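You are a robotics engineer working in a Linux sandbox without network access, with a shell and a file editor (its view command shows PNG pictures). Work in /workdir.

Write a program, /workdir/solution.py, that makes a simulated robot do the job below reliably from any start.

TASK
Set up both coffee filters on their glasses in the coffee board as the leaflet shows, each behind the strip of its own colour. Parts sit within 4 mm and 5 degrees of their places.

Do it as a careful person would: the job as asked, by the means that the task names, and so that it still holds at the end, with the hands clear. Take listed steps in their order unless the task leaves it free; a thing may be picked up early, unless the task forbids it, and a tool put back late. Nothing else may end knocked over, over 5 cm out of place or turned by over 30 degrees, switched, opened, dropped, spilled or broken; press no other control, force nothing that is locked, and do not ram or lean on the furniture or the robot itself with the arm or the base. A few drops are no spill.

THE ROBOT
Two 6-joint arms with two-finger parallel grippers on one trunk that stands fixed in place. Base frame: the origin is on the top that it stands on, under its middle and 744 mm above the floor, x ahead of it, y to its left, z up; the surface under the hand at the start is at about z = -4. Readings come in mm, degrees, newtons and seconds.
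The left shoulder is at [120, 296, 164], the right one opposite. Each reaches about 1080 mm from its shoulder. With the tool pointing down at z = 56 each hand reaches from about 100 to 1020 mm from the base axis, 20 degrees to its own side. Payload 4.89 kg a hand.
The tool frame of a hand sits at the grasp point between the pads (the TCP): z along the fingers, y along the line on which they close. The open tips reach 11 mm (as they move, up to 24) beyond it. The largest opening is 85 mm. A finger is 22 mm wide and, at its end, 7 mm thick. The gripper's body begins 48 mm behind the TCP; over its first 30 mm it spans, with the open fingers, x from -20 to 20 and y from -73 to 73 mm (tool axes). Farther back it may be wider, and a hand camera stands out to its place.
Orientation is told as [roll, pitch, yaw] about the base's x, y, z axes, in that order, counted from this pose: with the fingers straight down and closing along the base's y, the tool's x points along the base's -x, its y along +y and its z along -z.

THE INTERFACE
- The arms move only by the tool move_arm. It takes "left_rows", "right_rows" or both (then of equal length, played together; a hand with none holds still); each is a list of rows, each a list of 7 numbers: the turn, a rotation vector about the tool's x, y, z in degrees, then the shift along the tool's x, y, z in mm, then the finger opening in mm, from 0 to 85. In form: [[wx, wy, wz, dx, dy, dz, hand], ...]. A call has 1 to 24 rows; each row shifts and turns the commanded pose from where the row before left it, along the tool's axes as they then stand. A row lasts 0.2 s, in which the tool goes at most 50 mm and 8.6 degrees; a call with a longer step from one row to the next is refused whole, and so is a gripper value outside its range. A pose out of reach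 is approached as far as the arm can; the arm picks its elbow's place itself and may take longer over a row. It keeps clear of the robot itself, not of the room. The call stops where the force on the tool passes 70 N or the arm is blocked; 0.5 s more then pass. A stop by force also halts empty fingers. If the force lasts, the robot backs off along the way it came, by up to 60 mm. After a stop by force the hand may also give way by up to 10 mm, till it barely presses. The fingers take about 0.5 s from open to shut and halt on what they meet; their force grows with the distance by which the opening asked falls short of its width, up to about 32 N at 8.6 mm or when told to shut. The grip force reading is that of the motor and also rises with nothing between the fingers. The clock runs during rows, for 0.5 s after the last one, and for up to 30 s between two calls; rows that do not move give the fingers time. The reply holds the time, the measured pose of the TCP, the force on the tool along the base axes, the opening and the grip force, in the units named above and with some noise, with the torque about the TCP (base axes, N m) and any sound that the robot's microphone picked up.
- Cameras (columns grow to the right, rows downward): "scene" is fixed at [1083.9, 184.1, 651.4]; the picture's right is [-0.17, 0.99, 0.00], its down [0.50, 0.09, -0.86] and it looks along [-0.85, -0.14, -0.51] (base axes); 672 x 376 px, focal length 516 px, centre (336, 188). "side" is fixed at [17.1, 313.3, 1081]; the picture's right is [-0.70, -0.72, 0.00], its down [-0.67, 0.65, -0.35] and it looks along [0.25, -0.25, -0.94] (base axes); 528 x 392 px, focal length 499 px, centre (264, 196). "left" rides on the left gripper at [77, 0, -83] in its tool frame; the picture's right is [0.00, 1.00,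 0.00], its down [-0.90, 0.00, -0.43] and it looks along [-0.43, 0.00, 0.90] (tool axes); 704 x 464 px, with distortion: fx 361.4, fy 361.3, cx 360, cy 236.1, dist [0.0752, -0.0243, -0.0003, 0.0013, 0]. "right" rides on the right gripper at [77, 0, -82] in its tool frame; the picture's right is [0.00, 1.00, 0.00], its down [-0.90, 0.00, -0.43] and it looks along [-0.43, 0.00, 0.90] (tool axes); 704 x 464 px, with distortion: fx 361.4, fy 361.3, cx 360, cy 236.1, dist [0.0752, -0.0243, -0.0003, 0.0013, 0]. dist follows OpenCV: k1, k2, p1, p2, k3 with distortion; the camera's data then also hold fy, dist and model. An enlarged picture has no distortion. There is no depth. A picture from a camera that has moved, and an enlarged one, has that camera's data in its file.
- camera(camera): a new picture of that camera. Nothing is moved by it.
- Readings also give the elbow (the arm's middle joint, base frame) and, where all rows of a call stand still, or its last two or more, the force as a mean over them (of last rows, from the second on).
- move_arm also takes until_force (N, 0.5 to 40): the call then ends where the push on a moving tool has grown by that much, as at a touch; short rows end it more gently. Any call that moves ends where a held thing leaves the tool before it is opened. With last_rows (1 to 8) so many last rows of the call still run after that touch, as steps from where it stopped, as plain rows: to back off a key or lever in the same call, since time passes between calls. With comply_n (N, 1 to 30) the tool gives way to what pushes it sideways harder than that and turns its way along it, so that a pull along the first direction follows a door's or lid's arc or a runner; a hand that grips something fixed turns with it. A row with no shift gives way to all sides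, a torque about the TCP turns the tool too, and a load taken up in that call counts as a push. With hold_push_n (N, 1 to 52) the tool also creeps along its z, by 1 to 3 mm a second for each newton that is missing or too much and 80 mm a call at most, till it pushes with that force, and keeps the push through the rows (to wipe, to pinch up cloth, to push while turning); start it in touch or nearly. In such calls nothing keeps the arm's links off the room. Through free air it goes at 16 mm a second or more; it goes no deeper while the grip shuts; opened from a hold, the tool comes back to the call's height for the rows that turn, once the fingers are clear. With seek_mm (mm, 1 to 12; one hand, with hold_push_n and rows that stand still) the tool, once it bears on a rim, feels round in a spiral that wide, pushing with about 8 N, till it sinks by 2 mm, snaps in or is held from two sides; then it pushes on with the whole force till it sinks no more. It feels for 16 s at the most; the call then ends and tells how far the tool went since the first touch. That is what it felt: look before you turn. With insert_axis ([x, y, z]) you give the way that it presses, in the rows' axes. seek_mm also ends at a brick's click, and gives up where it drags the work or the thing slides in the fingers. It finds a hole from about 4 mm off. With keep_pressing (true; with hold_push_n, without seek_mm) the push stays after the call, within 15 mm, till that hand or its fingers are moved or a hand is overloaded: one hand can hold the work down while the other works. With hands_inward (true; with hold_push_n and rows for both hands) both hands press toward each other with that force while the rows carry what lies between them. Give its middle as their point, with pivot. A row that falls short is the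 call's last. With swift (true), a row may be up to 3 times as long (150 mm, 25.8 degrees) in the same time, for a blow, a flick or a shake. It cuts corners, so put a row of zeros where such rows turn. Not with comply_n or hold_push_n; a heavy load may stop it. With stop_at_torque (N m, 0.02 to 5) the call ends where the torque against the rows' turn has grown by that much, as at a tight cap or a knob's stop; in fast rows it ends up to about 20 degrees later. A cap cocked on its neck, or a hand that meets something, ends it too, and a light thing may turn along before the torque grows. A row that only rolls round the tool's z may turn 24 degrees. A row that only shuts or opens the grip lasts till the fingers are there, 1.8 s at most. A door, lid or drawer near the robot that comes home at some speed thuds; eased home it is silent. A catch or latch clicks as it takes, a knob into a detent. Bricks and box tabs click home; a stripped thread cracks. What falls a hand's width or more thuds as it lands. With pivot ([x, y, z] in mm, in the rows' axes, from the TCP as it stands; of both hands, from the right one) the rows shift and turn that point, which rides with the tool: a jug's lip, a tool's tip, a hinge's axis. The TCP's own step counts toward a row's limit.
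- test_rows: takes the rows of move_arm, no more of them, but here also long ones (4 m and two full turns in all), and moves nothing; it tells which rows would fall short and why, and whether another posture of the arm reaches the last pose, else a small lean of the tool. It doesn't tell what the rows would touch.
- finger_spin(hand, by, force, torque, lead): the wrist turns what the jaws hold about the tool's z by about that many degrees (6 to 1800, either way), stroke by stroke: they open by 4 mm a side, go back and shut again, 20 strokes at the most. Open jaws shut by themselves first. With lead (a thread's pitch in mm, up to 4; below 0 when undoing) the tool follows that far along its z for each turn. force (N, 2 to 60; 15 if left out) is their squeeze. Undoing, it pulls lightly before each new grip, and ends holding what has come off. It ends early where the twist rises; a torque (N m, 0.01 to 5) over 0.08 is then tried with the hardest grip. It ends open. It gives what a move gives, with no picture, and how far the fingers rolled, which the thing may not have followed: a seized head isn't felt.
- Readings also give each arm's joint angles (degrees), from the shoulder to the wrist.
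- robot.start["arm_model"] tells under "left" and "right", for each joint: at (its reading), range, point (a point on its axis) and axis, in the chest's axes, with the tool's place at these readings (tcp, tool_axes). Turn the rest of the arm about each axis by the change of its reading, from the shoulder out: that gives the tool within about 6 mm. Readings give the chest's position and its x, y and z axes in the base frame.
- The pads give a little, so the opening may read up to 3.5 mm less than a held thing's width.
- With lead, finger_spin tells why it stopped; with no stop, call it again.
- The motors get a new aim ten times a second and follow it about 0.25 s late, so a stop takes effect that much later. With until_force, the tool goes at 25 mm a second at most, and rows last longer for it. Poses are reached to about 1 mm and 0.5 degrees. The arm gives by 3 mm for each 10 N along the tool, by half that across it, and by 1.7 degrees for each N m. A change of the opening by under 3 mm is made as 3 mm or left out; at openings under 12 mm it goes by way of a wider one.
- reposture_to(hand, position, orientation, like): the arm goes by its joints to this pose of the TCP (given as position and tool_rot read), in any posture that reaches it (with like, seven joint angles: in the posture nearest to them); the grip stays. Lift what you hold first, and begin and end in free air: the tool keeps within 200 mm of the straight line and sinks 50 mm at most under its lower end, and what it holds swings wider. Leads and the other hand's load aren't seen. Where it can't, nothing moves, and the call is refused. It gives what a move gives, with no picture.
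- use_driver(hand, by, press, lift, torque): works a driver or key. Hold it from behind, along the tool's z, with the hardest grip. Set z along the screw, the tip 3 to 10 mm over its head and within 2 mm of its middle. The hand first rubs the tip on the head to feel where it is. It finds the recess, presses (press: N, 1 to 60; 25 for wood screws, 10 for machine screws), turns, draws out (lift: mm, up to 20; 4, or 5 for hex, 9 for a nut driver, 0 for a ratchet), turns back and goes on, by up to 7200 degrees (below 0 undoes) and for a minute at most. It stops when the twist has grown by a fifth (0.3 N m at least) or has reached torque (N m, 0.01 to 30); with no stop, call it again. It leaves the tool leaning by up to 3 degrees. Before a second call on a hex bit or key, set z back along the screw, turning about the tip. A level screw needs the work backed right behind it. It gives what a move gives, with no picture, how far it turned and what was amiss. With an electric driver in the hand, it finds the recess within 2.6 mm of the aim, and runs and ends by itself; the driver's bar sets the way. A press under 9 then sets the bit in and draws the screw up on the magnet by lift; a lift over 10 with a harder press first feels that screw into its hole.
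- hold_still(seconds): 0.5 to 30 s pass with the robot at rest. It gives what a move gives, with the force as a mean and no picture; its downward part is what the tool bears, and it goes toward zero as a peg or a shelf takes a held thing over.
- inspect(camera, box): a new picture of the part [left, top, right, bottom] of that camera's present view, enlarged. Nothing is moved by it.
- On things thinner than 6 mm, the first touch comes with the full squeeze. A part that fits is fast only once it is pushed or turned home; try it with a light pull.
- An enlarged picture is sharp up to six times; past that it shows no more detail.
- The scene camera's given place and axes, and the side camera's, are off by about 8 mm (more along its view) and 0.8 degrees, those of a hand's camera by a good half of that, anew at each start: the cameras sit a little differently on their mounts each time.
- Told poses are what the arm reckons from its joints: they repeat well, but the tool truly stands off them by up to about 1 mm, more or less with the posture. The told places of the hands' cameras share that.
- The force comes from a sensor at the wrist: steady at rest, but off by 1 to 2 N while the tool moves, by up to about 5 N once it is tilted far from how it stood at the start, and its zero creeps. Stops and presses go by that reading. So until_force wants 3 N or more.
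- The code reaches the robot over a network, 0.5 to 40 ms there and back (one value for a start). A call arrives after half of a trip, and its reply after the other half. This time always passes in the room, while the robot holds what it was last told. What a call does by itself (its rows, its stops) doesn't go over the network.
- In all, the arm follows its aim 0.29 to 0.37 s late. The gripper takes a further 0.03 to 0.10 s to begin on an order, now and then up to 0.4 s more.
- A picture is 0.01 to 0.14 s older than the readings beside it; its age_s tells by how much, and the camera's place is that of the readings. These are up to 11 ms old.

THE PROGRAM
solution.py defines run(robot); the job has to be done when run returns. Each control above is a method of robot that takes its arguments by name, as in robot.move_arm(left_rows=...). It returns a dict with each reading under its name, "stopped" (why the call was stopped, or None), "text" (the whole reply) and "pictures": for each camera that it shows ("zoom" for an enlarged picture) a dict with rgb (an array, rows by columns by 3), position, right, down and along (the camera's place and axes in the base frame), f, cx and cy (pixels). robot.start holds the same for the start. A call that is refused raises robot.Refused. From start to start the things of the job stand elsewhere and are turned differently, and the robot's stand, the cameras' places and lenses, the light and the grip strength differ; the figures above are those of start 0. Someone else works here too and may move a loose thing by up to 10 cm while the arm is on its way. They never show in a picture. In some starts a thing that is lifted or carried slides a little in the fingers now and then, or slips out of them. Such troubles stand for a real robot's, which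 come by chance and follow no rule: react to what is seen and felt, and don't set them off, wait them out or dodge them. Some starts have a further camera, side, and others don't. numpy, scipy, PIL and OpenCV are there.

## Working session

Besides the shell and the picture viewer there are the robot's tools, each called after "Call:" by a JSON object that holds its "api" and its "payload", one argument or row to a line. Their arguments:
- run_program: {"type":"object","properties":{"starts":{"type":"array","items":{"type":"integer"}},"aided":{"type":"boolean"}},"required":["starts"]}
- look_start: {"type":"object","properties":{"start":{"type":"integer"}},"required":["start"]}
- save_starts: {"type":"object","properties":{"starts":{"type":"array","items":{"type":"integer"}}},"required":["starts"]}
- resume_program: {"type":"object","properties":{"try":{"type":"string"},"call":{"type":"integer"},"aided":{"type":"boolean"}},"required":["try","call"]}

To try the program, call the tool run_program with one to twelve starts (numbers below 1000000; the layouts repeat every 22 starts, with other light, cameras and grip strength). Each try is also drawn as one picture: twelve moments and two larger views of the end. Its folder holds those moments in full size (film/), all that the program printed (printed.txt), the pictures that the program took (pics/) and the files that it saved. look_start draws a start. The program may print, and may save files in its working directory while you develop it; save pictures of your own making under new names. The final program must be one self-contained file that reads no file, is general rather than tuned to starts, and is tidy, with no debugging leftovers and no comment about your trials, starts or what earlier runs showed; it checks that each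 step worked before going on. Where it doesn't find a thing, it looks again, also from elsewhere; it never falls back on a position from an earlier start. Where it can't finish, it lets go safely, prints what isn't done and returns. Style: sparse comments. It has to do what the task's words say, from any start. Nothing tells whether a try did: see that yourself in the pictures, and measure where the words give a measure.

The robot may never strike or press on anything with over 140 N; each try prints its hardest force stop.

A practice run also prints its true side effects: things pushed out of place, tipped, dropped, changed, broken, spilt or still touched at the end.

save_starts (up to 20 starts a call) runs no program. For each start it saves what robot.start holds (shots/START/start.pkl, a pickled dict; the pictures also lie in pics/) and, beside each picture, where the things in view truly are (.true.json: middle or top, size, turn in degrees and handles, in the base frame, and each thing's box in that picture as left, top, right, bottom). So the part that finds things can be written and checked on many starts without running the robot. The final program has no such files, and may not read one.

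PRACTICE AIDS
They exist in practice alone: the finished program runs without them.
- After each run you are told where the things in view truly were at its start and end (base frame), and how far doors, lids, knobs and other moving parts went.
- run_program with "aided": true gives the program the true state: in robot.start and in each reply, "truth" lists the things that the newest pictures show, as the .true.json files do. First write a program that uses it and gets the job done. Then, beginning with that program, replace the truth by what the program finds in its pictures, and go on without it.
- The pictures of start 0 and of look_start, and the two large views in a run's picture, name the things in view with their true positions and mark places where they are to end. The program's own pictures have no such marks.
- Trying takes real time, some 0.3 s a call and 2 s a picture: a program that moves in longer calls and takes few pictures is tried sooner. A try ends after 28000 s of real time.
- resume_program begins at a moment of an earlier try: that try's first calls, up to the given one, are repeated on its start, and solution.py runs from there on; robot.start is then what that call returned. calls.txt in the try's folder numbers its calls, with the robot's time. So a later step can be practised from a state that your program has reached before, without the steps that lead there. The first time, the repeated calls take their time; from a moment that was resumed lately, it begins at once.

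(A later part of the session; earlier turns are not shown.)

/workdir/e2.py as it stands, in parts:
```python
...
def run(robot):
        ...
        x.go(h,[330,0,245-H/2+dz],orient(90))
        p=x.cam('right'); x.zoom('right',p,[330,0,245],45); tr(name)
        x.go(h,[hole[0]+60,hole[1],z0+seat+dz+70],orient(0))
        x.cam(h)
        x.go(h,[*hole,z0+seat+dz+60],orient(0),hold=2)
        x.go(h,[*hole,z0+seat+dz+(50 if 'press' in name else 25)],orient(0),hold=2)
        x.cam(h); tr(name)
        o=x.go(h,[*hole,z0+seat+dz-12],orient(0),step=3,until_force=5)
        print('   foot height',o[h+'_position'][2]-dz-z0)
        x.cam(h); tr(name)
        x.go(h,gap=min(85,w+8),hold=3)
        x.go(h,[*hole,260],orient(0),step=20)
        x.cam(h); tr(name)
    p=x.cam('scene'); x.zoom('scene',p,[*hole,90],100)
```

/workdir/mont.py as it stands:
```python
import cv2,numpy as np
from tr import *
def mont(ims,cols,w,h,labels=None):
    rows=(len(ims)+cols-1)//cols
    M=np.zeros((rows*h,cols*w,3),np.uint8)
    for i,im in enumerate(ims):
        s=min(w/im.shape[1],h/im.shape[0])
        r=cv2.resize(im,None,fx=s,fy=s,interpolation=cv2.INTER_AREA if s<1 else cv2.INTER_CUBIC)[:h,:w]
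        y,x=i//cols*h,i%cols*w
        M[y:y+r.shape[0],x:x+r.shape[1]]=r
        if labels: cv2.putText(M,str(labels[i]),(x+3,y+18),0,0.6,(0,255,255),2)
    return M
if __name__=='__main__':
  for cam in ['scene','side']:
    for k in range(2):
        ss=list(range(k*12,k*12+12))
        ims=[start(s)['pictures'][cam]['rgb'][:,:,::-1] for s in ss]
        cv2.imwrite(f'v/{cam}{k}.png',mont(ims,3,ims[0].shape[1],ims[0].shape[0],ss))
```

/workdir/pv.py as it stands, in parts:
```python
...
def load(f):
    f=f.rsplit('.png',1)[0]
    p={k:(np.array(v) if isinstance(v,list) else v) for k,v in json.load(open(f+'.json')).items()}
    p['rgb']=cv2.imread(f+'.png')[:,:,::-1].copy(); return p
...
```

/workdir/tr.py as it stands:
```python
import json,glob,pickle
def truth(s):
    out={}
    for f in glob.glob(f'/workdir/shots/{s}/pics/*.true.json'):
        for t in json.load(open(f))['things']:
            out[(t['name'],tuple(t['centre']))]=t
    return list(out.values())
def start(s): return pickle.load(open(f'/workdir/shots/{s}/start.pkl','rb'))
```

```bash
cd /workdir; cat e3.py; python3 -c "
import json
L=json.load(open('layouts.json'))
for k,v in L.items():
    print(k, v if len(str(v))<1500 else str(v)[:1500])
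" | cut -c1-900; ls runs
```

```text
def run(robot):
    x=X(robot); rng=np.random.default_rng(0)
    x.go('right',[400,-200,350])
    for ps in ([400,-200,350,40,20],[380,-250,320,-70,-25],[400,-200,350,0,0]):
        o=x.go('right',ps[:3],orient(*ps[3:]),hold=2); print(o['right_joint angles'],ik(-1,np.array([ps],float))[0].round(1))
    for ps in ([420,380,350,40,20],[420,400,350,0,0]):
        o=x.go('left',ps[:3],orient(*ps[3:]),hold=2); print(o['left_joint angles'],ik(1,np.array([ps],float))[0].round(1))
    p0,R0=x.pose('right'); out=[]; t0=time.time()
    for i in range(600):
        k=i%3
        c=[(60,-420),(0,0),(60,420)][k]
        ang=np.radians(rng.uniform(*[(-90,150),(-170,60),(-90,10)][k])); D=rng.uniform(*[(120,260),(80,180),(120,280)][k])
        yaw=rng.uniform(-130,150); tilt=rng.choice([0,0,15,-15,30,-30]) if k==0 else 0
        p=np.array([c[0]+D*np.cos(ang),c[1]+D*np.sin(ang),rng.uniform(15,70)])
        far=p+(150 if k<2 else 100)*np.array([np.cos(ang),np.sin(ang),0])
        mid=np.array([60+380*np.cos(ang/2),-420+380*np.sin(ang/2),200]) if k==0 else np.array([300,-200,200])
        R=orient(yaw,tilt)
        rows=[[*Rot.from_matrix(R0.T@R).as_rotvec(degrees=True),*(R0.T@(mid-p0)),85],[0,0,0,*(R.T@(far-mid)),85]]+[[0,0,0,*(R.T@(p-far)/20),85]]*20
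        o=robot.test_rows(right_rows=[[float(v) for v in r] for r in rows])
        out.append((k,far,p,yaw,tilt,o['text']))
        if time.time()-t0>400: break
    print('time',time.time()-t0,len(out))
    pickle.dump(out,open('probe.pkl','wb'))
0 [{'name': 'coffee glass', 'centre': [368.0, 145.0, 33.0], 'size': [58.0, 58.0, 75.0], 'yaw': -76.0, 'tilt': 0, 'foot_top_z': [-4.0, 71.0], 'box': [-9, 141, 87, 222]}, {'name': 'silver filter plate', 'centre': [242.0, -385.0, 6.0], 'size': [80.0, 80.0, 21.0], 'yaw': -151.0, 'tilt': 0, 'foot_top_z': [-4.0, 17.0]}, {'name': 'silver filter chamber', 'centre': [356.0, 295.0, 23.0], 'size': [55.0, 55.0, 55.0], 'yaw': 79.0, 'tilt': 0, 'foot_top_z': [-4.0, 51.0], 'box': [152, 133, 233, 203]}, {'name': 'silver filter press', 'centre': [138.0, -85.0, 12.0], 'size': [46.0, 46.0, 32.0], 'yaw': -169.0, 'tilt': 0, 'foot_top_z': [-4.0, 28.0]}, {'name': 'silver filter lid', 'centre': [220.0, 442.0, 9.0], 'size': [59.0, 59.0, 27.0], 'yaw': 133.0, 'tilt': 0, 'foot_top_z': [-4.0, 23.0], 'box': [315, -1, 384, 44]}, {'name': 'coffee glass', 'centre': [383.0, -256.0, 33.0], 'size': [58.0, 58.0, 75.0], 'yaw'
1 [{'name': 'coffee glass', 'centre': [249.0, 225.0, 33.0], 'size': [58.0, 58.0, 75.0], 'yaw': -47.0, 'tilt': 0, 'foot_top_z': [-5.0, 70.0], 'box': [-11, -7, 87, 31]}, {'name': 'silver filter plate', 'centre': [135.0, -275.0, 6.0], 'size': [80.0, 80.0, 21.0], 'yaw': 121.0, 'tilt': 0, 'foot_top_z': [-5.0, 16.0]}, {'name': 'silver filter chamber', 'centre': [395.0, 290.0, 23.0], 'size': [55.0, 55.0, 55.0], 'yaw': -64.0, 'tilt': 0, 'foot_top_z': [-5.0, 50.0], 'box': [112, 133, 193, 197]}, {'name': 'silver filter press', 'centre': [399.0, -157.0, 11.0], 'size': [46.0, 46.0, 32.0], 'yaw': -19.0, 'tilt': 0, 'foot_top_z': [-5.0, 27.0]}, {'name': 'silver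 filter lid', 'centre': [241.0, 327.0, 9.0], 'size': [59.0, 59.0, 27.0], 'yaw': 105.0, 'tilt': 0, 'foot_top_z': [-5.0, 22.0], 'box': [133, -4, 198, 29]}, {'name': 'coffee glass', 'centre': [431.0, -45.0, 33.0], 'size': [58.0, 58.0, 75.0], 'yaw': 
2 [{'name': 'coffee glass', 'centre': [281.0, 137.0, 31.0], 'size': [58.0, 58.0, 75.0], 'yaw': -57.0, 'tilt': 0, 'foot_top_z': [-7.0, 68.0], 'box': [-10, 88, 2, 131]}, {'name': 'silver filter plate', 'centre': [451.0, -212.0, 4.0], 'size': [80.0, 80.0, 21.0], 'yaw': 68.0, 'tilt': 0, 'foot_top_z': [-7.0, 14.0]}, {'name': 'silver filter chamber', 'centre': [377.0, 170.0, 21.0], 'size': [55.0, 55.0, 55.0], 'yaw': -24.0, 'tilt': 0, 'foot_top_z': [-7.0, 48.0], 'box': [-9, 185, 82, 266]}, {'name': 'silver filter press', 'centre': [389.0, -453.0, 9.0], 'size': [46.0, 46.0, 32.0], 'yaw': 38.0, 'tilt': 0, 'foot_top_z': [-7.0, 25.0]}, {'name': 'silver filter lid', 'centre': [236.0, 422.0, 7.0], 'size': [59.0, 59.0, 27.0], 'yaw': 80.0, 'tilt': 0, 'foot_top_z': [-7.0, 20.0], 'box': [275, 1, 352, 90]}, {'name': 'coffee glass', 'centre': [276.0, -275.0, 31.0], 'size': [58.0, 58.0, 75.0], 'yaw': 13.0, 
3 [{'name': 'coffee glass', 'centre': [395.0, 44.0, 32.0], 'size': [58.0, 58.0, 75.0], 'yaw': -97.0, 'tilt': 0, 'foot_top_z': [-5.0, 70.0], 'box': [-10, 122, 45, 186]}, {'name': 'silver filter plate', 'centre': [-45.0, -337.0, 5.0], 'size': [80.0, 80.0, 21.0], 'yaw': -13.0, 'tilt': 0, 'foot_top_z': [-5.0, 16.0]}, {'name': 'silver filter chamber', 'centre': [130.0, 218.0, 22.0], 'size': [55.0, 55.0, 55.0], 'yaw': -39.0, 'tilt': 0, 'foot_top_z': [-5.0, 50.0]}, {'name': 'silver filter press', 'centre': [204.0, -398.0, 11.0], 'size': [46.0, 46.0, 32.0], 'yaw': 74.0, 'tilt': 0, 'foot_top_z': [-5.0, 27.0]}, {'name': 'silver filter lid', 'centre': [15.0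, 120.0, 8.0], 'size': [59.0, 59.0, 27.0], 'yaw': 72.0, 'tilt': 0, 'foot_top_z': [-5.0, 22.0]}, {'name': 'coffee glass', 'centre': [229.0, -285.0, 32.0], 'size': [58.0, 58.0, 75.0], 'yaw': -1.0, 'tilt': 0, 'foot_top_z': [-5.0, 70.0]}, {'name': 'g
4 [{'name': 'coffee glass', 'centre': [364.0, 183.0, 37.0], 'size': [58.0, 58.0, 75.0], 'yaw': -118.0, 'tilt': 0, 'foot_top_z': [-1.0, 74.0]}, {'name': 'silver filter plate', 'centre': [187.0, -279.0, 10.0], 'size': [80.0, 80.0, 21.0], 'yaw': 150.0, 'tilt': 0, 'foot_top_z': [-1.0, 20.0]}, {'name': 'silver filter chamber', 'centre': [407.0, -50.0, 27.0], 'size': [55.0, 55.0, 55.0], 'yaw': -172.0, 'tilt': 0, 'foot_top_z': [-1.0, 54.0]}, {'name': 'silver filter press', 'centre': [97.0, -78.0, 15.0], 'size': [46.0, 46.0, 32.0], 'yaw': -36.0, 'tilt': 0, 'foot_top_z': [-1.0, 31.0]}, {'name': 'silver filter lid', 'centre': [222.0, 396.0, 13.0], 'size': [59.0, 59.0, 27.0], 'yaw': 36.0, 'tilt': 0, 'foot_top_z': [-1.0, 26.0]}, {'name': 'coffee glass', 'centre': [443.0, -162.0, 37.0], 'size': [58.0, 58.0, 75.0], 'yaw': 99.0, 'tilt': 0, 'foot_top_z': [-1.0, 74.0]}, {'name': 'gold filter plate', 'cen
5 [{'name': 'coffee glass', 'centre': [340.0, 76.0, 31.0], 'size': [58.0, 58.0, 75.0], 'yaw': -133.0, 'tilt': 0, 'foot_top_z': [-7.0, 68.0]}, {'name': 'silver filter plate', 'centre': [97.0, -253.0, 4.0], 'size': [80.0, 80.0, 21.0], 'yaw': 135.0, 'tilt': 0, 'foot_top_z': [-7.0, 14.0]}, {'name': 'silver filter chamber', 'centre': [103.0, 212.0, 21.0], 'size': [55.0, 55.0, 55.0], 'yaw': -175.0, 'tilt': 0, 'foot_top_z': [-7.0, 48.0]}, {'name': 'silver filter press', 'centre': [1.0, -122.0, 9.0], 'size': [46.0, 46.0, 32.0], 'yaw': -157.0, 'tilt': 0, 'foot_top_z': [-7.0, 25.0]}, {'name': 'silver filter lid', 'centre': [440.0, 347.0, 7.0], 'size': [59.0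, 59.0, 27.0], 'yaw': -40.0, 'tilt': 0, 'foot_top_z': [-7.0, 20.0], 'box': [169, 121, 232, 181]}, {'name': 'coffee glass', 'centre': [260.0, -184.0, 31.0], 'size': [58.0, 58.0, 75.0], 'yaw': -98.0, 'tilt': 0, 'foot_top_z': [-7.0, 68.0]}, {'name'
6 [{'name': 'coffee glass', 'centre': [338.0, 118.0, 32.0], 'size': [58.0, 58.0, 75.0], 'yaw': 32.0, 'tilt': 0, 'foot_top_z': [-6.0, 69.0], 'box': [76, 104, 189, 183]}, {'name': 'silver filter plate', 'centre': [165.0, -520.0, 5.0], 'size': [80.0, 80.0, 21.0], 'yaw': 31.0, 'tilt': 0, 'foot_top_z': [-6.0, 15.0]}, {'name': 'silver filter chamber', 'centre': [466.0, 145.0, 22.0], 'size': [55.0, 55.0, 55.0], 'yaw': 174.0, 'tilt': 0, 'foot_top_z': [-6.0, 49.0], 'box': [164, 226, 236, 294]}, {'name': 'silver filter press', 'centre': [170.0, -338.0, 10.0], 'size': [46.0, 46.0, 32.0], 'yaw': -176.0, 'tilt': 0, 'foot_top_z': [-6.0, 26.0]}, {'name': 'silver filter lid', 'centre': [273.0, 287.0, 8.0], 'size': [59.0, 59.0, 27.0], 'yaw': -156.0, 'tilt': 0, 'foot_top_z': [-6.0, 21.0], 'box': [297, 21, 363, 97]}, {'name': 'coffee glass', 'centre': [286.0, -319.0, 32.0], 'size': [58.0, 58.0, 75.0], 'yaw
7 [{'name': 'coffee glass', 'centre': [294.0, 152.0, 29.0], 'size': [58.0, 58.0, 75.0], 'yaw': -115.0, 'tilt': 0, 'foot_top_z': [-9.0, 66.0], 'box': [-10, 73, 62, 150]}, {'name': 'silver filter plate', 'centre': [186.0, -297.0, 2.0], 'size': [80.0, 80.0, 21.0], 'yaw': -11.0, 'tilt': 0, 'foot_top_z': [-9.0, 12.0]}, {'name': 'silver filter chamber', 'centre': [457.0, 238.0, 19.0], 'size': [55.0, 55.0, 55.0], 'yaw': 126.0, 'tilt': 0, 'foot_top_z': [-9.0, 46.0], 'box': [115, 243, 198, 315]}, {'name': 'silver filter press', 'centre': [129.0, -81.0, 7.0], 'size': [46.0, 46.0, 32.0], 'yaw': -13.0, 'tilt': 0, 'foot_top_z': [-9.0, 23.0]}, {'name': 'silver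 filter lid', 'centre': [99.0, 26.0, 5.0], 'size': [59.0, 59.0, 27.0], 'yaw': 161.0, 'tilt': 0, 'foot_top_z': [-9.0, 18.0]}, {'name': 'coffee glass', 'centre': [317.0, -235.0, 29.0], 'size': [58.0, 58.0, 75.0], 'yaw': -105.0, 'tilt': 0, 'foot_top
8 [{'name': 'coffee glass', 'centre': [363.0, 110.0, 37.0], 'size': [58.0, 58.0, 75.0], 'yaw': -91.0, 'tilt': 0, 'foot_top_z': [-1.0, 74.0], 'box': [-10, 71, 104, 146]}, {'name': 'silver filter plate', 'centre': [333.0, -403.0, 10.0], 'size': [80.0, 80.0, 21.0], 'yaw': -19.0, 'tilt': 0, 'foot_top_z': [-1.0, 20.0]}, {'name': 'silver filter chamber', 'centre': [192.0, 414.0, 27.0], 'size': [55.0, 55.0, 55.0], 'yaw': 38.0, 'tilt': 0, 'foot_top_z': [-1.0, 54.0]}, {'name': 'silver filter press', 'centre': [156.0, -140.0, 15.0], 'size': [46.0, 46.0, 32.0], 'yaw': 17.0, 'tilt': 0, 'foot_top_z': [-1.0, 31.0]}, {'name': 'silver filter lid', 'centre': [420.0, 272.0, 13.0], 'size': [59.0, 59.0, 27.0], 'yaw': 39.0, 'tilt': 0, 'foot_top_z': [-1.0, 26.0], 'box': [217, 132, 272, 186]}, {'name': 'coffee glass', 'centre': [366.0, -278.0, 37.0], 'size': [58.0, 58.0, 75.0], 'yaw': -94.0, 'tilt': 0, 'foot_t
9 [{'name': 'coffee glass', 'centre': [241.0, 176.0, 37.0], 'size': [58.0, 58.0, 75.0], 'yaw': -139.0, 'tilt': 0, 'foot_top_z': [-1.0, 74.0], 'box': [-11, -7, 64, 49]}, {'name': 'silver filter plate', 'centre': [-106.0, -249.0, 10.0], 'size': [80.0, 80.0, 21.0], 'yaw': -151.0, 'tilt': 0, 'foot_top_z': [-1.0, 20.0]}, {'name': 'silver filter chamber', 'centre': [276.0, 421.0, 27.0], 'size': [55.0, 55.0, 55.0], 'yaw': -50.0, 'tilt': 0, 'foot_top_z': [-1.0, 54.0], 'box': [336, -1, 405, 60]}, {'name': 'silver filter press', 'centre': [67.0, -266.0, 15.0], 'size': [46.0, 46.0, 32.0], 'yaw': 175.0, 'tilt': 0, 'foot_top_z': [-1.0, 31.0]}, {'name': 'silver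 filter lid', 'centre': [373.0, 318.0, 13.0], 'size': [59.0, 59.0, 27.0], 'yaw': 168.0, 'tilt': 0, 'foot_top_z': [-1.0, 26.0], 'box': [206, 148, 272, 210]}, {'name': 'coffee glass', 'centre': [270.0, -254.0, 37.0], 'size': [58.0, 58.0, 75.0], 'y
10 [{'name': 'coffee glass', 'centre': [308.0, 6.0, 29.0], 'size': [58.0, 58.0, 75.0], 'yaw': -106.0, 'tilt': 0, 'foot_top_z': [-9.0, 66.0]}, {'name': 'silver filter plate', 'centre': [251.0, -385.0, 2.0], 'size': [80.0, 80.0, 21.0], 'yaw': 10.0, 'tilt': 0, 'foot_top_z': [-9.0, 12.0]}, {'name': 'silver filter chamber', 'centre': [418.0, 178.0, 19.0], 'size': [55.0, 55.0, 55.0], 'yaw': -86.0, 'tilt': 0, 'foot_top_z': [-9.0, 46.0], 'box': [57, 194, 144, 261]}, {'name': 'silver filter press', 'centre': [-52.0, -275.0, 7.0], 'size': [46.0, 46.0, 32.0], 'yaw': 6.0, 'tilt': 0, 'foot_top_z': [-9.0, 23.0]}, {'name': 'silver filter lid', 'centre': [246.0, 333.0, 5.0], 'size': [59.0, 59.0, 27.0], 'yaw': -31.0, 'tilt': 0, 'foot_top_z': [-9.0, 18.0], 'box': [197, 7, 264, 83]}, {'name': 'coffee glass', 'centre': [279.0, -249.0, 29.0], 'size': [58.0, 58.0, 75.0], 'yaw': -87.0, 'tilt': 0, 'foot_top_z':
11 [{'name': 'coffee glass', 'centre': [170.0, -257.0, 29.0], 'size': [58.0, 58.0, 75.0], 'yaw': 15.0, 'tilt': 0, 'foot_top_z': [-9.0, 66.0]}, {'name': 'silver filter plate', 'centre': [323.0, 258.0, 2.0], 'size': [80.0, 80.0, 21.0], 'yaw': -147.0, 'tilt': 0, 'foot_top_z': [-9.0, 12.0]}, {'name': 'silver filter chamber', 'centre': [405.0, -206.0, 19.0], 'size': [55.0, 55.0, 55.0], 'yaw': 96.0, 'tilt': 0, 'foot_top_z': [-9.0, 46.0]}, {'name': 'silver filter press', 'centre': [194.0, 383.0, 7.0], 'size': [46.0, 46.0, 32.0], 'yaw': -103.0, 'tilt': 0, 'foot_top_z': [-9.0, 23.0]}, {'name': 'silver filter lid', 'centre': [413.0, -399.0, 5.0], 'size': [59.0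, 59.0, 27.0], 'yaw': -77.0, 'tilt': 0, 'foot_top_z': [-9.0, 18.0], 'box': [-9, 144, 58, 201]}, {'name': 'coffee glass', 'centre': [2.0, 105.0, 29.0], 'size': [58.0, 58.0, 75.0], 'yaw': 76.0, 'tilt': 0, 'foot_top_z': [-9.0, 66.0]}, {'name': '
12 [{'name': 'coffee glass', 'centre': [230.0, 358.0, 32.0], 'size': [58.0, 58.0, 75.0], 'yaw': -97.0, 'tilt': 0, 'foot_top_z': [-6.0, 69.0]}, {'name': 'silver filter plate', 'centre': [264.0, -199.0, 5.0], 'size': [80.0, 80.0, 21.0], 'yaw': 40.0, 'tilt': 0, 'foot_top_z': [-6.0, 15.0]}, {'name': 'silver filter chamber', 'centre': [324.0, 337.0, 22.0], 'size': [55.0, 55.0, 55.0], 'yaw': -91.0, 'tilt': 0, 'foot_top_z': [-6.0, 49.0], 'box': [131, -5, 235, 83]}, {'name': 'silver filter press', 'centre': [88.0, -22.0, 10.0], 'size': [46.0, 46.0, 32.0], 'yaw': -74.0, 'tilt': 0, 'foot_top_z': [-6.0, 26.0]}, {'name': 'silver filter lid', 'centre': [390.0, 242.0, 8.0], 'size': [59.0, 59.0, 27.0], 'yaw': 117.0, 'tilt': 0, 'foot_top_z': [-6.0, 21.0], 'box': [71, 87, 144, 156]}, {'name': 'coffee glass', 'centre': [459.0, -32.0, 32.0], 'size': [58.0, 58.0, 75.0], 'yaw': -111.0, 'tilt': 0, 'foot_top_z
13 [{'name': 'coffee glass', 'centre': [369.0, 350.0, 30.0], 'size': [58.0, 58.0, 75.0], 'yaw': -89.0, 'tilt': 0, 'foot_top_z': [-8.0, 67.0], 'box': [81, 311, 139, 353]}, {'name': 'silver filter plate', 'centre': [417.0, 61.0, 3.0], 'size': [80.0, 80.0, 21.0], 'yaw': -64.0, 'tilt': 0, 'foot_top_z': [-8.0, 13.0]}, {'name': 'silver filter chamber', 'centre': [227.0, 328.0, 20.0], 'size': [55.0, 55.0, 55.0], 'yaw': 116.0, 'tilt': 0, 'foot_top_z': [-8.0, 47.0]}, {'name': 'silver filter press', 'centre': [389.0, 191.0, 8.0], 'size': [46.0, 46.0, 32.0], 'yaw': 72.0, 'tilt': 0, 'foot_top_z': [-8.0, 24.0]}, {'name': 'silver filter lid', 'centre': [462.0, 297.0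, 6.0], 'size': [59.0, 59.0, 27.0], 'yaw': -78.0, 'tilt': 0, 'foot_top_z': [-8.0, 19.0], 'box': [78, 342, 124, 369]}, {'name': 'coffee glass', 'centre': [286.0, -85.0, 30.0], 'size': [58.0, 58.0, 75.0], 'yaw': -72.0, 'tilt': 0, 'foot_top_z'
14 [{'name': 'coffee glass', 'centre': [239.0, 195.0, 34.0], 'size': [58.0, 58.0, 75.0], 'yaw': -64.0, 'tilt': 0, 'foot_top_z': [-3.0, 72.0]}, {'name': 'silver filter plate', 'centre': [446.0, -208.0, 7.0], 'size': [80.0, 80.0, 21.0], 'yaw': 115.0, 'tilt': 0, 'foot_top_z': [-3.0, 18.0]}, {'name': 'silver filter chamber', 'centre': [331.0, 232.0, 24.0], 'size': [55.0, 55.0, 55.0], 'yaw': 137.0, 'tilt': 0, 'foot_top_z': [-3.0, 52.0], 'box': [3, -7, 117, 45]}, {'name': 'silver filter press', 'centre': [400.0, 58.0, 13.0], 'size': [46.0, 46.0, 32.0], 'yaw': 134.0, 'tilt': 0, 'foot_top_z': [-3.0, 29.0]}, {'name': 'silver filter lid', 'centre': [234.0, 400.0, 10.0], 'size': [59.0, 59.0, 27.0], 'yaw': 54.0, 'tilt': 0, 'foot_top_z': [-3.0, 24.0]}, {'name': 'coffee glass', 'centre': [311.0, -166.0, 34.0], 'size': [58.0, 58.0, 75.0], 'yaw': -92.0, 'tilt': 0, 'foot_top_z': [-3.0, 72.0]}, {'name': '
15 [{'name': 'coffee glass', 'centre': [253.0, 118.0, 35.0], 'size': [58.0, 58.0, 75.0], 'yaw': -72.0, 'tilt': 0, 'foot_top_z': [-3.0, 72.0]}, {'name': 'silver filter plate', 'centre': [313.0, -371.0, 8.0], 'size': [80.0, 80.0, 21.0], 'yaw': 8.0, 'tilt': 0, 'foot_top_z': [-3.0, 18.0]}, {'name': 'silver filter chamber', 'centre': [137.0, 12.0, 25.0], 'size': [55.0, 55.0, 55.0], 'yaw': -170.0, 'tilt': 0, 'foot_top_z': [-3.0, 52.0]}, {'name': 'silver filter press', 'centre': [410.0, 100.0, 13.0], 'size': [46.0, 46.0, 32.0], 'yaw': -99.0, 'tilt': 0, 'foot_top_z': [-3.0, 29.0], 'box': [59, 76, 121, 134]}, {'name': 'silver filter lid', 'centre': [424.0, 276.0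, 11.0], 'size': [59.0, 59.0, 27.0], 'yaw': -83.0, 'tilt': 0, 'foot_top_z': [-3.0, 24.0], 'box': [262, 91, 329, 160]}, {'name': 'coffee glass', 'centre': [399.0, -252.0, 35.0], 'size': [58.0, 58.0, 75.0], 'yaw': -67.0, 'tilt': 0, 'foot_top
16 [{'name': 'coffee glass', 'centre': [239.0, 108.0, 31.0], 'size': [58.0, 58.0, 75.0], 'yaw': -128.0, 'tilt': 0, 'foot_top_z': [-7.0, 68.0], 'box': [43, -7, 164, 25]}, {'name': 'silver filter plate', 'centre': [51.0, -157.0, 4.0], 'size': [80.0, 80.0, 21.0], 'yaw': 23.0, 'tilt': 0, 'foot_top_z': [-7.0, 14.0]}, {'name': 'silver filter chamber', 'centre': [389.0, 129.0, 21.0], 'size': [55.0, 55.0, 55.0], 'yaw': 8.0, 'tilt': 0, 'foot_top_z': [-7.0, 48.0], 'box': [139, 137, 220, 205]}, {'name': 'silver filter press', 'centre': [36.0, -287.0, 9.0], 'size': [46.0, 46.0, 32.0], 'yaw': 77.0, 'tilt': 0, 'foot_top_z': [-7.0, 25.0]}, {'name': 'silver filter lid', 'centre': [85.0, 194.0, 7.0], 'size': [59.0, 59.0, 27.0], 'yaw': 7.0, 'tilt': 0, 'foot_top_z': [-7.0, 20.0]}, {'name': 'coffee glass', 'centre': [404.0, -303.0, 31.0], 'size': [58.0, 58.0, 75.0], 'yaw': -60.0, 'tilt': 0, 'foot_top_z': [-
17 [{'name': 'coffee glass', 'centre': [300.0, 150.0, 29.0], 'size': [58.0, 58.0, 75.0], 'yaw': 129.0, 'tilt': 0, 'foot_top_z': [-8.0, 67.0], 'box': [-10, 113, 68, 190]}, {'name': 'silver filter plate', 'centre': [211.0, -370.0, 2.0], 'size': [80.0, 80.0, 21.0], 'yaw': -122.0, 'tilt': 0, 'foot_top_z': [-8.0, 13.0]}, {'name': 'silver filter chamber', 'centre': [326.0, 269.0, 19.0], 'size': [55.0, 55.0, 55.0], 'yaw': 89.0, 'tilt': 0, 'foot_top_z': [-8.0, 47.0], 'box': [107, 142, 194, 211]}, {'name': 'silver filter press', 'centre': [353.0, -143.0, 8.0], 'size': [46.0, 46.0, 32.0], 'yaw': -79.0, 'tilt': 0, 'foot_top_z': [-8.0, 24.0]}, {'name': 'silver filter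 lid', 'centre': [193.0, 141.0, 5.0], 'size': [59.0, 59.0, 27.0], 'yaw': 177.0, 'tilt': 0, 'foot_top_z': [-8.0, 19.0]}, {'name': 'coffee glass', 'centre': [316.0, -250.0, 29.0], 'size': [58.0, 58.0, 75.0], 'yaw': -89.0, 'tilt': 0, 'foot_
18 [{'name': 'coffee glass', 'centre': [447.0, 216.0, 30.0], 'size': [58.0, 58.0, 75.0], 'yaw': 180.0, 'tilt': 0, 'foot_top_z': [-7.0, 68.0], 'box': [-6, 176, 107, 252]}, {'name': 'silver filter plate', 'centre': [-45.0, 106.0, 3.0], 'size': [80.0, 80.0, 21.0], 'yaw': 46.0, 'tilt': 0, 'foot_top_z': [-7.0, 14.0]}, {'name': 'silver filter chamber', 'centre': [516.0, 467.0, 20.0], 'size': [55.0, 55.0, 55.0], 'yaw': -149.0, 'tilt': 0, 'foot_top_z': [-7.0, 48.0], 'box': [277, 234, 330, 296]}, {'name': 'silver filter press', 'centre': [113.0, 140.0, 9.0], 'size': [46.0, 46.0, 32.0], 'yaw': -72.0, 'tilt': 0, 'foot_top_z': [-7.0, 25.0]}, {'name': 'silver filter lid', 'centre': [617.0, 240.0, 6.0], 'size': [59.0, 59.0, 27.0], 'yaw': 100.0, 'tilt': 0, 'foot_top_z': [-7.0, 20.0], 'box': [117, 302, 165, 339]}, {'name': 'coffee glass', 'centre': [224.0, 71.0, 30.0], 'size': [58.0, 58.0, 75.0], 'yaw':
19 [{'name': 'coffee glass', 'centre': [366.0, 108.0, 34.0], 'size': [58.0, 58.0, 75.0], 'yaw': 123.0, 'tilt': 0, 'foot_top_z': [-3.0, 72.0], 'box': [22, -7, 166, 36]}, {'name': 'silver filter plate', 'centre': [64.0, -276.0, 7.0], 'size': [80.0, 80.0, 21.0], 'yaw': 101.0, 'tilt': 0, 'foot_top_z': [-3.0, 18.0]}, {'name': 'silver filter chamber', 'centre': [396.0, -48.0, 24.0], 'size': [55.0, 55.0, 55.0], 'yaw': -35.0, 'tilt': 0, 'foot_top_z': [-3.0, 52.0]}, {'name': 'silver filter press', 'centre': [284.0, -417.0, 13.0], 'size': [46.0, 46.0, 32.0], 'yaw': -149.0, 'tilt': 0, 'foot_top_z': [-3.0, 29.0]}, {'name': 'silver filter lid', 'centre': [169.0, 210.0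, 10.0], 'size': [59.0, 59.0, 27.0], 'yaw': -82.0, 'tilt': 0, 'foot_top_z': [-3.0, 24.0]}, {'name': 'coffee glass', 'centre': [410.0, -246.0, 34.0], 'size': [58.0, 58.0, 75.0], 'yaw': -97.0, 'tilt': 0, 'foot_top_z': [-3.0, 72.0]}, {'name
20 [{'name': 'coffee glass', 'centre': [281.0, 122.0, 30.0], 'size': [58.0, 58.0, 75.0], 'yaw': 37.0, 'tilt': 0, 'foot_top_z': [-8.0, 67.0], 'box': [-11, -7, 109, 21]}, {'name': 'silver filter plate', 'centre': [126.0, -583.0, 3.0], 'size': [80.0, 80.0, 21.0], 'yaw': 42.0, 'tilt': 0, 'foot_top_z': [-8.0, 13.0]}, {'name': 'silver filter chamber', 'centre': [387.0, 28.0, 20.0], 'size': [55.0, 55.0, 55.0], 'yaw': -117.0, 'tilt': 0, 'foot_top_z': [-8.0, 47.0], 'box': [-10, 80, 51, 144]}, {'name': 'silver filter press', 'centre': [310.0, -410.0, 8.0], 'size': [46.0, 46.0, 32.0], 'yaw': -41.0, 'tilt': 0, 'foot_top_z': [-8.0, 24.0]}, {'name': 'silver filter lid', 'centre': [316.0, 225.0, 6.0], 'size': [59.0, 59.0, 27.0], 'yaw': -19.0, 'tilt': 0, 'foot_top_z': [-8.0, 19.0], 'box': [164, -2, 228, 69]}, {'name': 'coffee glass', 'centre': [121.0, -274.0, 30.0], 'size': [58.0, 58.0, 75.0], 'yaw': 75
21 [{'name': 'coffee glass', 'centre': [322.0, 123.0, 37.0], 'size': [58.0, 58.0, 75.0], 'yaw': -99.0, 'tilt': 0, 'foot_top_z': [-1.0, 74.0], 'box': [-11, -4, 85, 88]}, {'name': 'silver filter plate', 'centre': [110.0, -220.0, 10.0], 'size': [80.0, 80.0, 21.0], 'yaw': -40.0, 'tilt': 0, 'foot_top_z': [-1.0, 20.0]}, {'name': 'silver filter chamber', 'centre': [207.0, 157.0, 27.0], 'size': [55.0, 55.0, 55.0], 'yaw': 58.0, 'tilt': 0, 'foot_top_z': [-1.0, 54.0]}, {'name': 'silver filter press', 'centre': [147.0, -99.0, 15.0], 'size': [46.0, 46.0, 32.0], 'yaw': -146.0, 'tilt': 0, 'foot_top_z': [-1.0, 31.0]}, {'name': 'silver filter lid', 'centre': [131.0, 24.0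, 13.0], 'size': [59.0, 59.0, 27.0], 'yaw': -151.0, 'tilt': 0, 'foot_top_z': [-1.0, 26.0]}, {'name': 'coffee glass', 'centre': [229.0, -319.0, 37.0], 'size': [58.0, 58.0, 75.0], 'yaw': -117.0, 'tilt': 0, 'foot_top_z': [-1.0, 74.0]}, {'nam
003_start12
003_start19
004_start19
006_start11
007_start0
008_start15
009_start1
```

```bash
cd /workdir; cat > lay.py <<'E'
import json,cv2,numpy as np
from tr import *
from mont import mont
L=json.load(open('layouts.json'))
ims=[]
for k,v in L.items():
    S=0.26; im=np.full((330,400,3),255,np.uint8)
    P=lambda x,y:(int(200-y*S),int(230-x*S))
    for y in (-420,420): cv2.circle(im,P(60,y),int(75*S),(0,0,0),-1)
    cv2.circle(im,P(0,0),int(55*S),(0,0,0),-1)
    for t in v:
        n=t['name'];c=t['centre']
        if 'board' in n or 'leaf' in n:
            a=np.radians(t['yaw']);R=np.array([[np.cos(a),-np.sin(a)],[np.sin(a),np.cos(a)]])
            q=[P(*(np.array(c[:2])+R@(np.array(s)*t['size'][:2]/2))) for s in [(-1,-1),(1,-1),(1,1),(-1,1)]]
            cv2.polylines(im,[np.array(q)],True,(0,90,160) if 'board' in n else (200,0,200),1); cv2.line(im,q[0],q[1],(0,0,255),2)
        else:
            col=(0,170,220) if 'gold' in n else (120,120,120) if 'silver' in n else (255,150,0)
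            cv2.circle(im,P(*c[:2]),int(t['size'][0]/2*S),col,2); cv2.putText(im,n.split()[-1][:2],(P(*c[:2])[0]-6,P(*c[:2])[1]+3),0,.3,(0,0,0))
    s=start(int(k))
    for h in ('left','right'): cv2.drawMarker(im,P(*s[h+'_position'][:2]),(0,160,0),0,8)
    cv2.putText(im,k,(3,15),0,.6,(0,0,255),2); cv2.rectangle(im,(0,0),(399,329),(0,0,0))
    ims.append(im)
cv2.imwrite('v/lay.png',mont(ims,5,400,330))
E
python3 lay.py; python3 -c "
from tr import *
for k in range(22):
    s=start(k); print(k,s['left_position'],s['left_tool_rot'],s['right_position'],s['right_tool_rot'],s['pictures']['scene']['position'].round(),s['pictures']['side']['position'].round())
"
```

```text
0 [371.5, 420.7, 342.7] [0.0, 0.0, 0.0] [474.3, 7.5, 253.3] [0.0, 0.0, 0.0] [1084.  184.  651.] [  17.  313. 1081.]
1 [388.3, 518.5, 336.5] [0.1, 0.0, -0.1] [388.0, 20.0, 337.9] [0.0, 0.0, -0.1] [  87. -706.  727.] [ 654. -767.  400.]
2 [332.1, 452.6, 278.8] [0.0, 0.0, 0.0] [466.8, 81.9, 322.5] [0.0, 0.0, -0.1] [ 150. -801.  731.] [  -89. -1559.   851.]
3 [386.4, 407.0, 329.2] [0.1, 0.1, 0.0] [474.3, 18.9, 285.1] [0.0, -0.1, 0.0] [ 950.  -54. 1146.] [ 104.  333. 1064.]
4 [424.7, 488.6, 302.6] [0.0, -0.1, -0.1] [472.7, 43.5, 264.7] [0.0, 0.0, -0.1] [ 433. -822.  760.] [ -99.  120. 1177.]
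5 [310.7, 467.3, 306.3] [0.0, 0.0, -0.1] [385.0, 51.3, 334.3] [0.0, 0.0, -0.1] [862. 253. 769.] [ -72.  259. 1076.]
6 [322.0, 349.1, 237.4] [-0.1, -0.1, 0.0] [474.7, -15.1, 339.2] [0.1, -0.1, 0.1] [ 208. -782.  865.] [ -100. -1282.   687.]
7 [390.5, 402.8, 277.9] [0.0, 0.0, 0.0] [386.2, 38.4, 304.9] [0.0, 0.0, 0.0] [  78. -883.  660.] [ 910. -541.  550.]
8 [389.2, 405.2, 271.7] [0.0, -0.1, 0.0] [653.4, -282.1, 271.3] [0.0, 0.0, 0.1] [1048.   -2.  828.] [  82. -933.  422.]
9 [381.3, 411.3, 313.0] [0.0, -0.1, 0.1] [386.0, 40.8, 342.9] [0.0, 0.0, 0.1] [843. -83. 824.] [-134.  -31. 1052.]
10 [372.7, 419.4, 261.2] [0.0, 0.0, 0.0] [473.5, 39.2, 295.4] [0.1, 0.0, 0.0] [ 921. -220.  725.] [-168.  272. 1385.]
11 [383.9, -58.9, 291.9] [0.0, 0.0, -0.1] [383.6, -578.9, 279.7] [-0.1, 0.2, 0.0] [ 646. -520.  968.] [605. 805. 407.]
12 [435.3, 576.6, 265.7] [0.0, 0.0, 0.0] [474.6, 8.2, 323.5] [0.0, 0.0, 0.0] [ 148. -807.  691.] [ 954. -490.  485.]
13 [147.5, 664.6, 339.5] [0.1, 0.1, 0.1] [386.6, 34.9, 331.1] [0.0, 0.0, 0.0] [ 953. -207.  670.] [ -20. -694.  352.]
14 [381.8, 523.2, 347.2] [0.1, 0.0, 0.1] [474.3, 20.1, 274.8] [0.1, -0.1, 0.0] [922.  -4. 892.] [   30. -1034.   420.]
15 [504.6, 368.9, 293.7] [0.0, 0.0, 0.1] [554.4, -85.5, 327.1] [0.2, 0.0, -0.1] [ 505. -782.  756.] [    5. -1247.   704.]
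16 [459.8, 321.7, 239.9] [-0.1, 0.0, 0.1] [474.6, -10.2, 330.7] [-0.1, 0.0, 0.0] [ 691. -584.  789.] [  55. -975.  483.]
17 [309.6, 468.4, 258.2] [0.0, 0.0, 0.0] [383.0, 64.1, 300.6] [0.0, 0.0, 0.0] [ 522. -835.  669.] [-221. -227. 1100.]
18 [376.6, 529.7, 315.7] [0.0, 0.0, 0.0] [467.2, 82.6, 242.4] [0.0, 0.0, 0.0] [648. 558. 918.] [-236.  412. 1376.]
19 [479.4, 291.4, 268.3] [0.0, 0.0, -0.1] [394.2, -661.4, 373.7] [-0.1, 0.1, 0.0] [847. -48. 948.] [-160. -238. 1508.]
20 [410.5, 382.4, 340.7] [0.0, 0.0, 0.0] [553.6, -91.1, 260.4] [0.1, 0.0, 0.0] [-106.  -28.  829.] [  404. -1038.   543.]
21 [410.9, 381.0, 267.4] [0.0, 0.1, -0.1] [560.4, -32.2, 307.6] [0.2, 0.0, 0.0] [ 462. -842.  620.] [  50.  169. 1068.]
```

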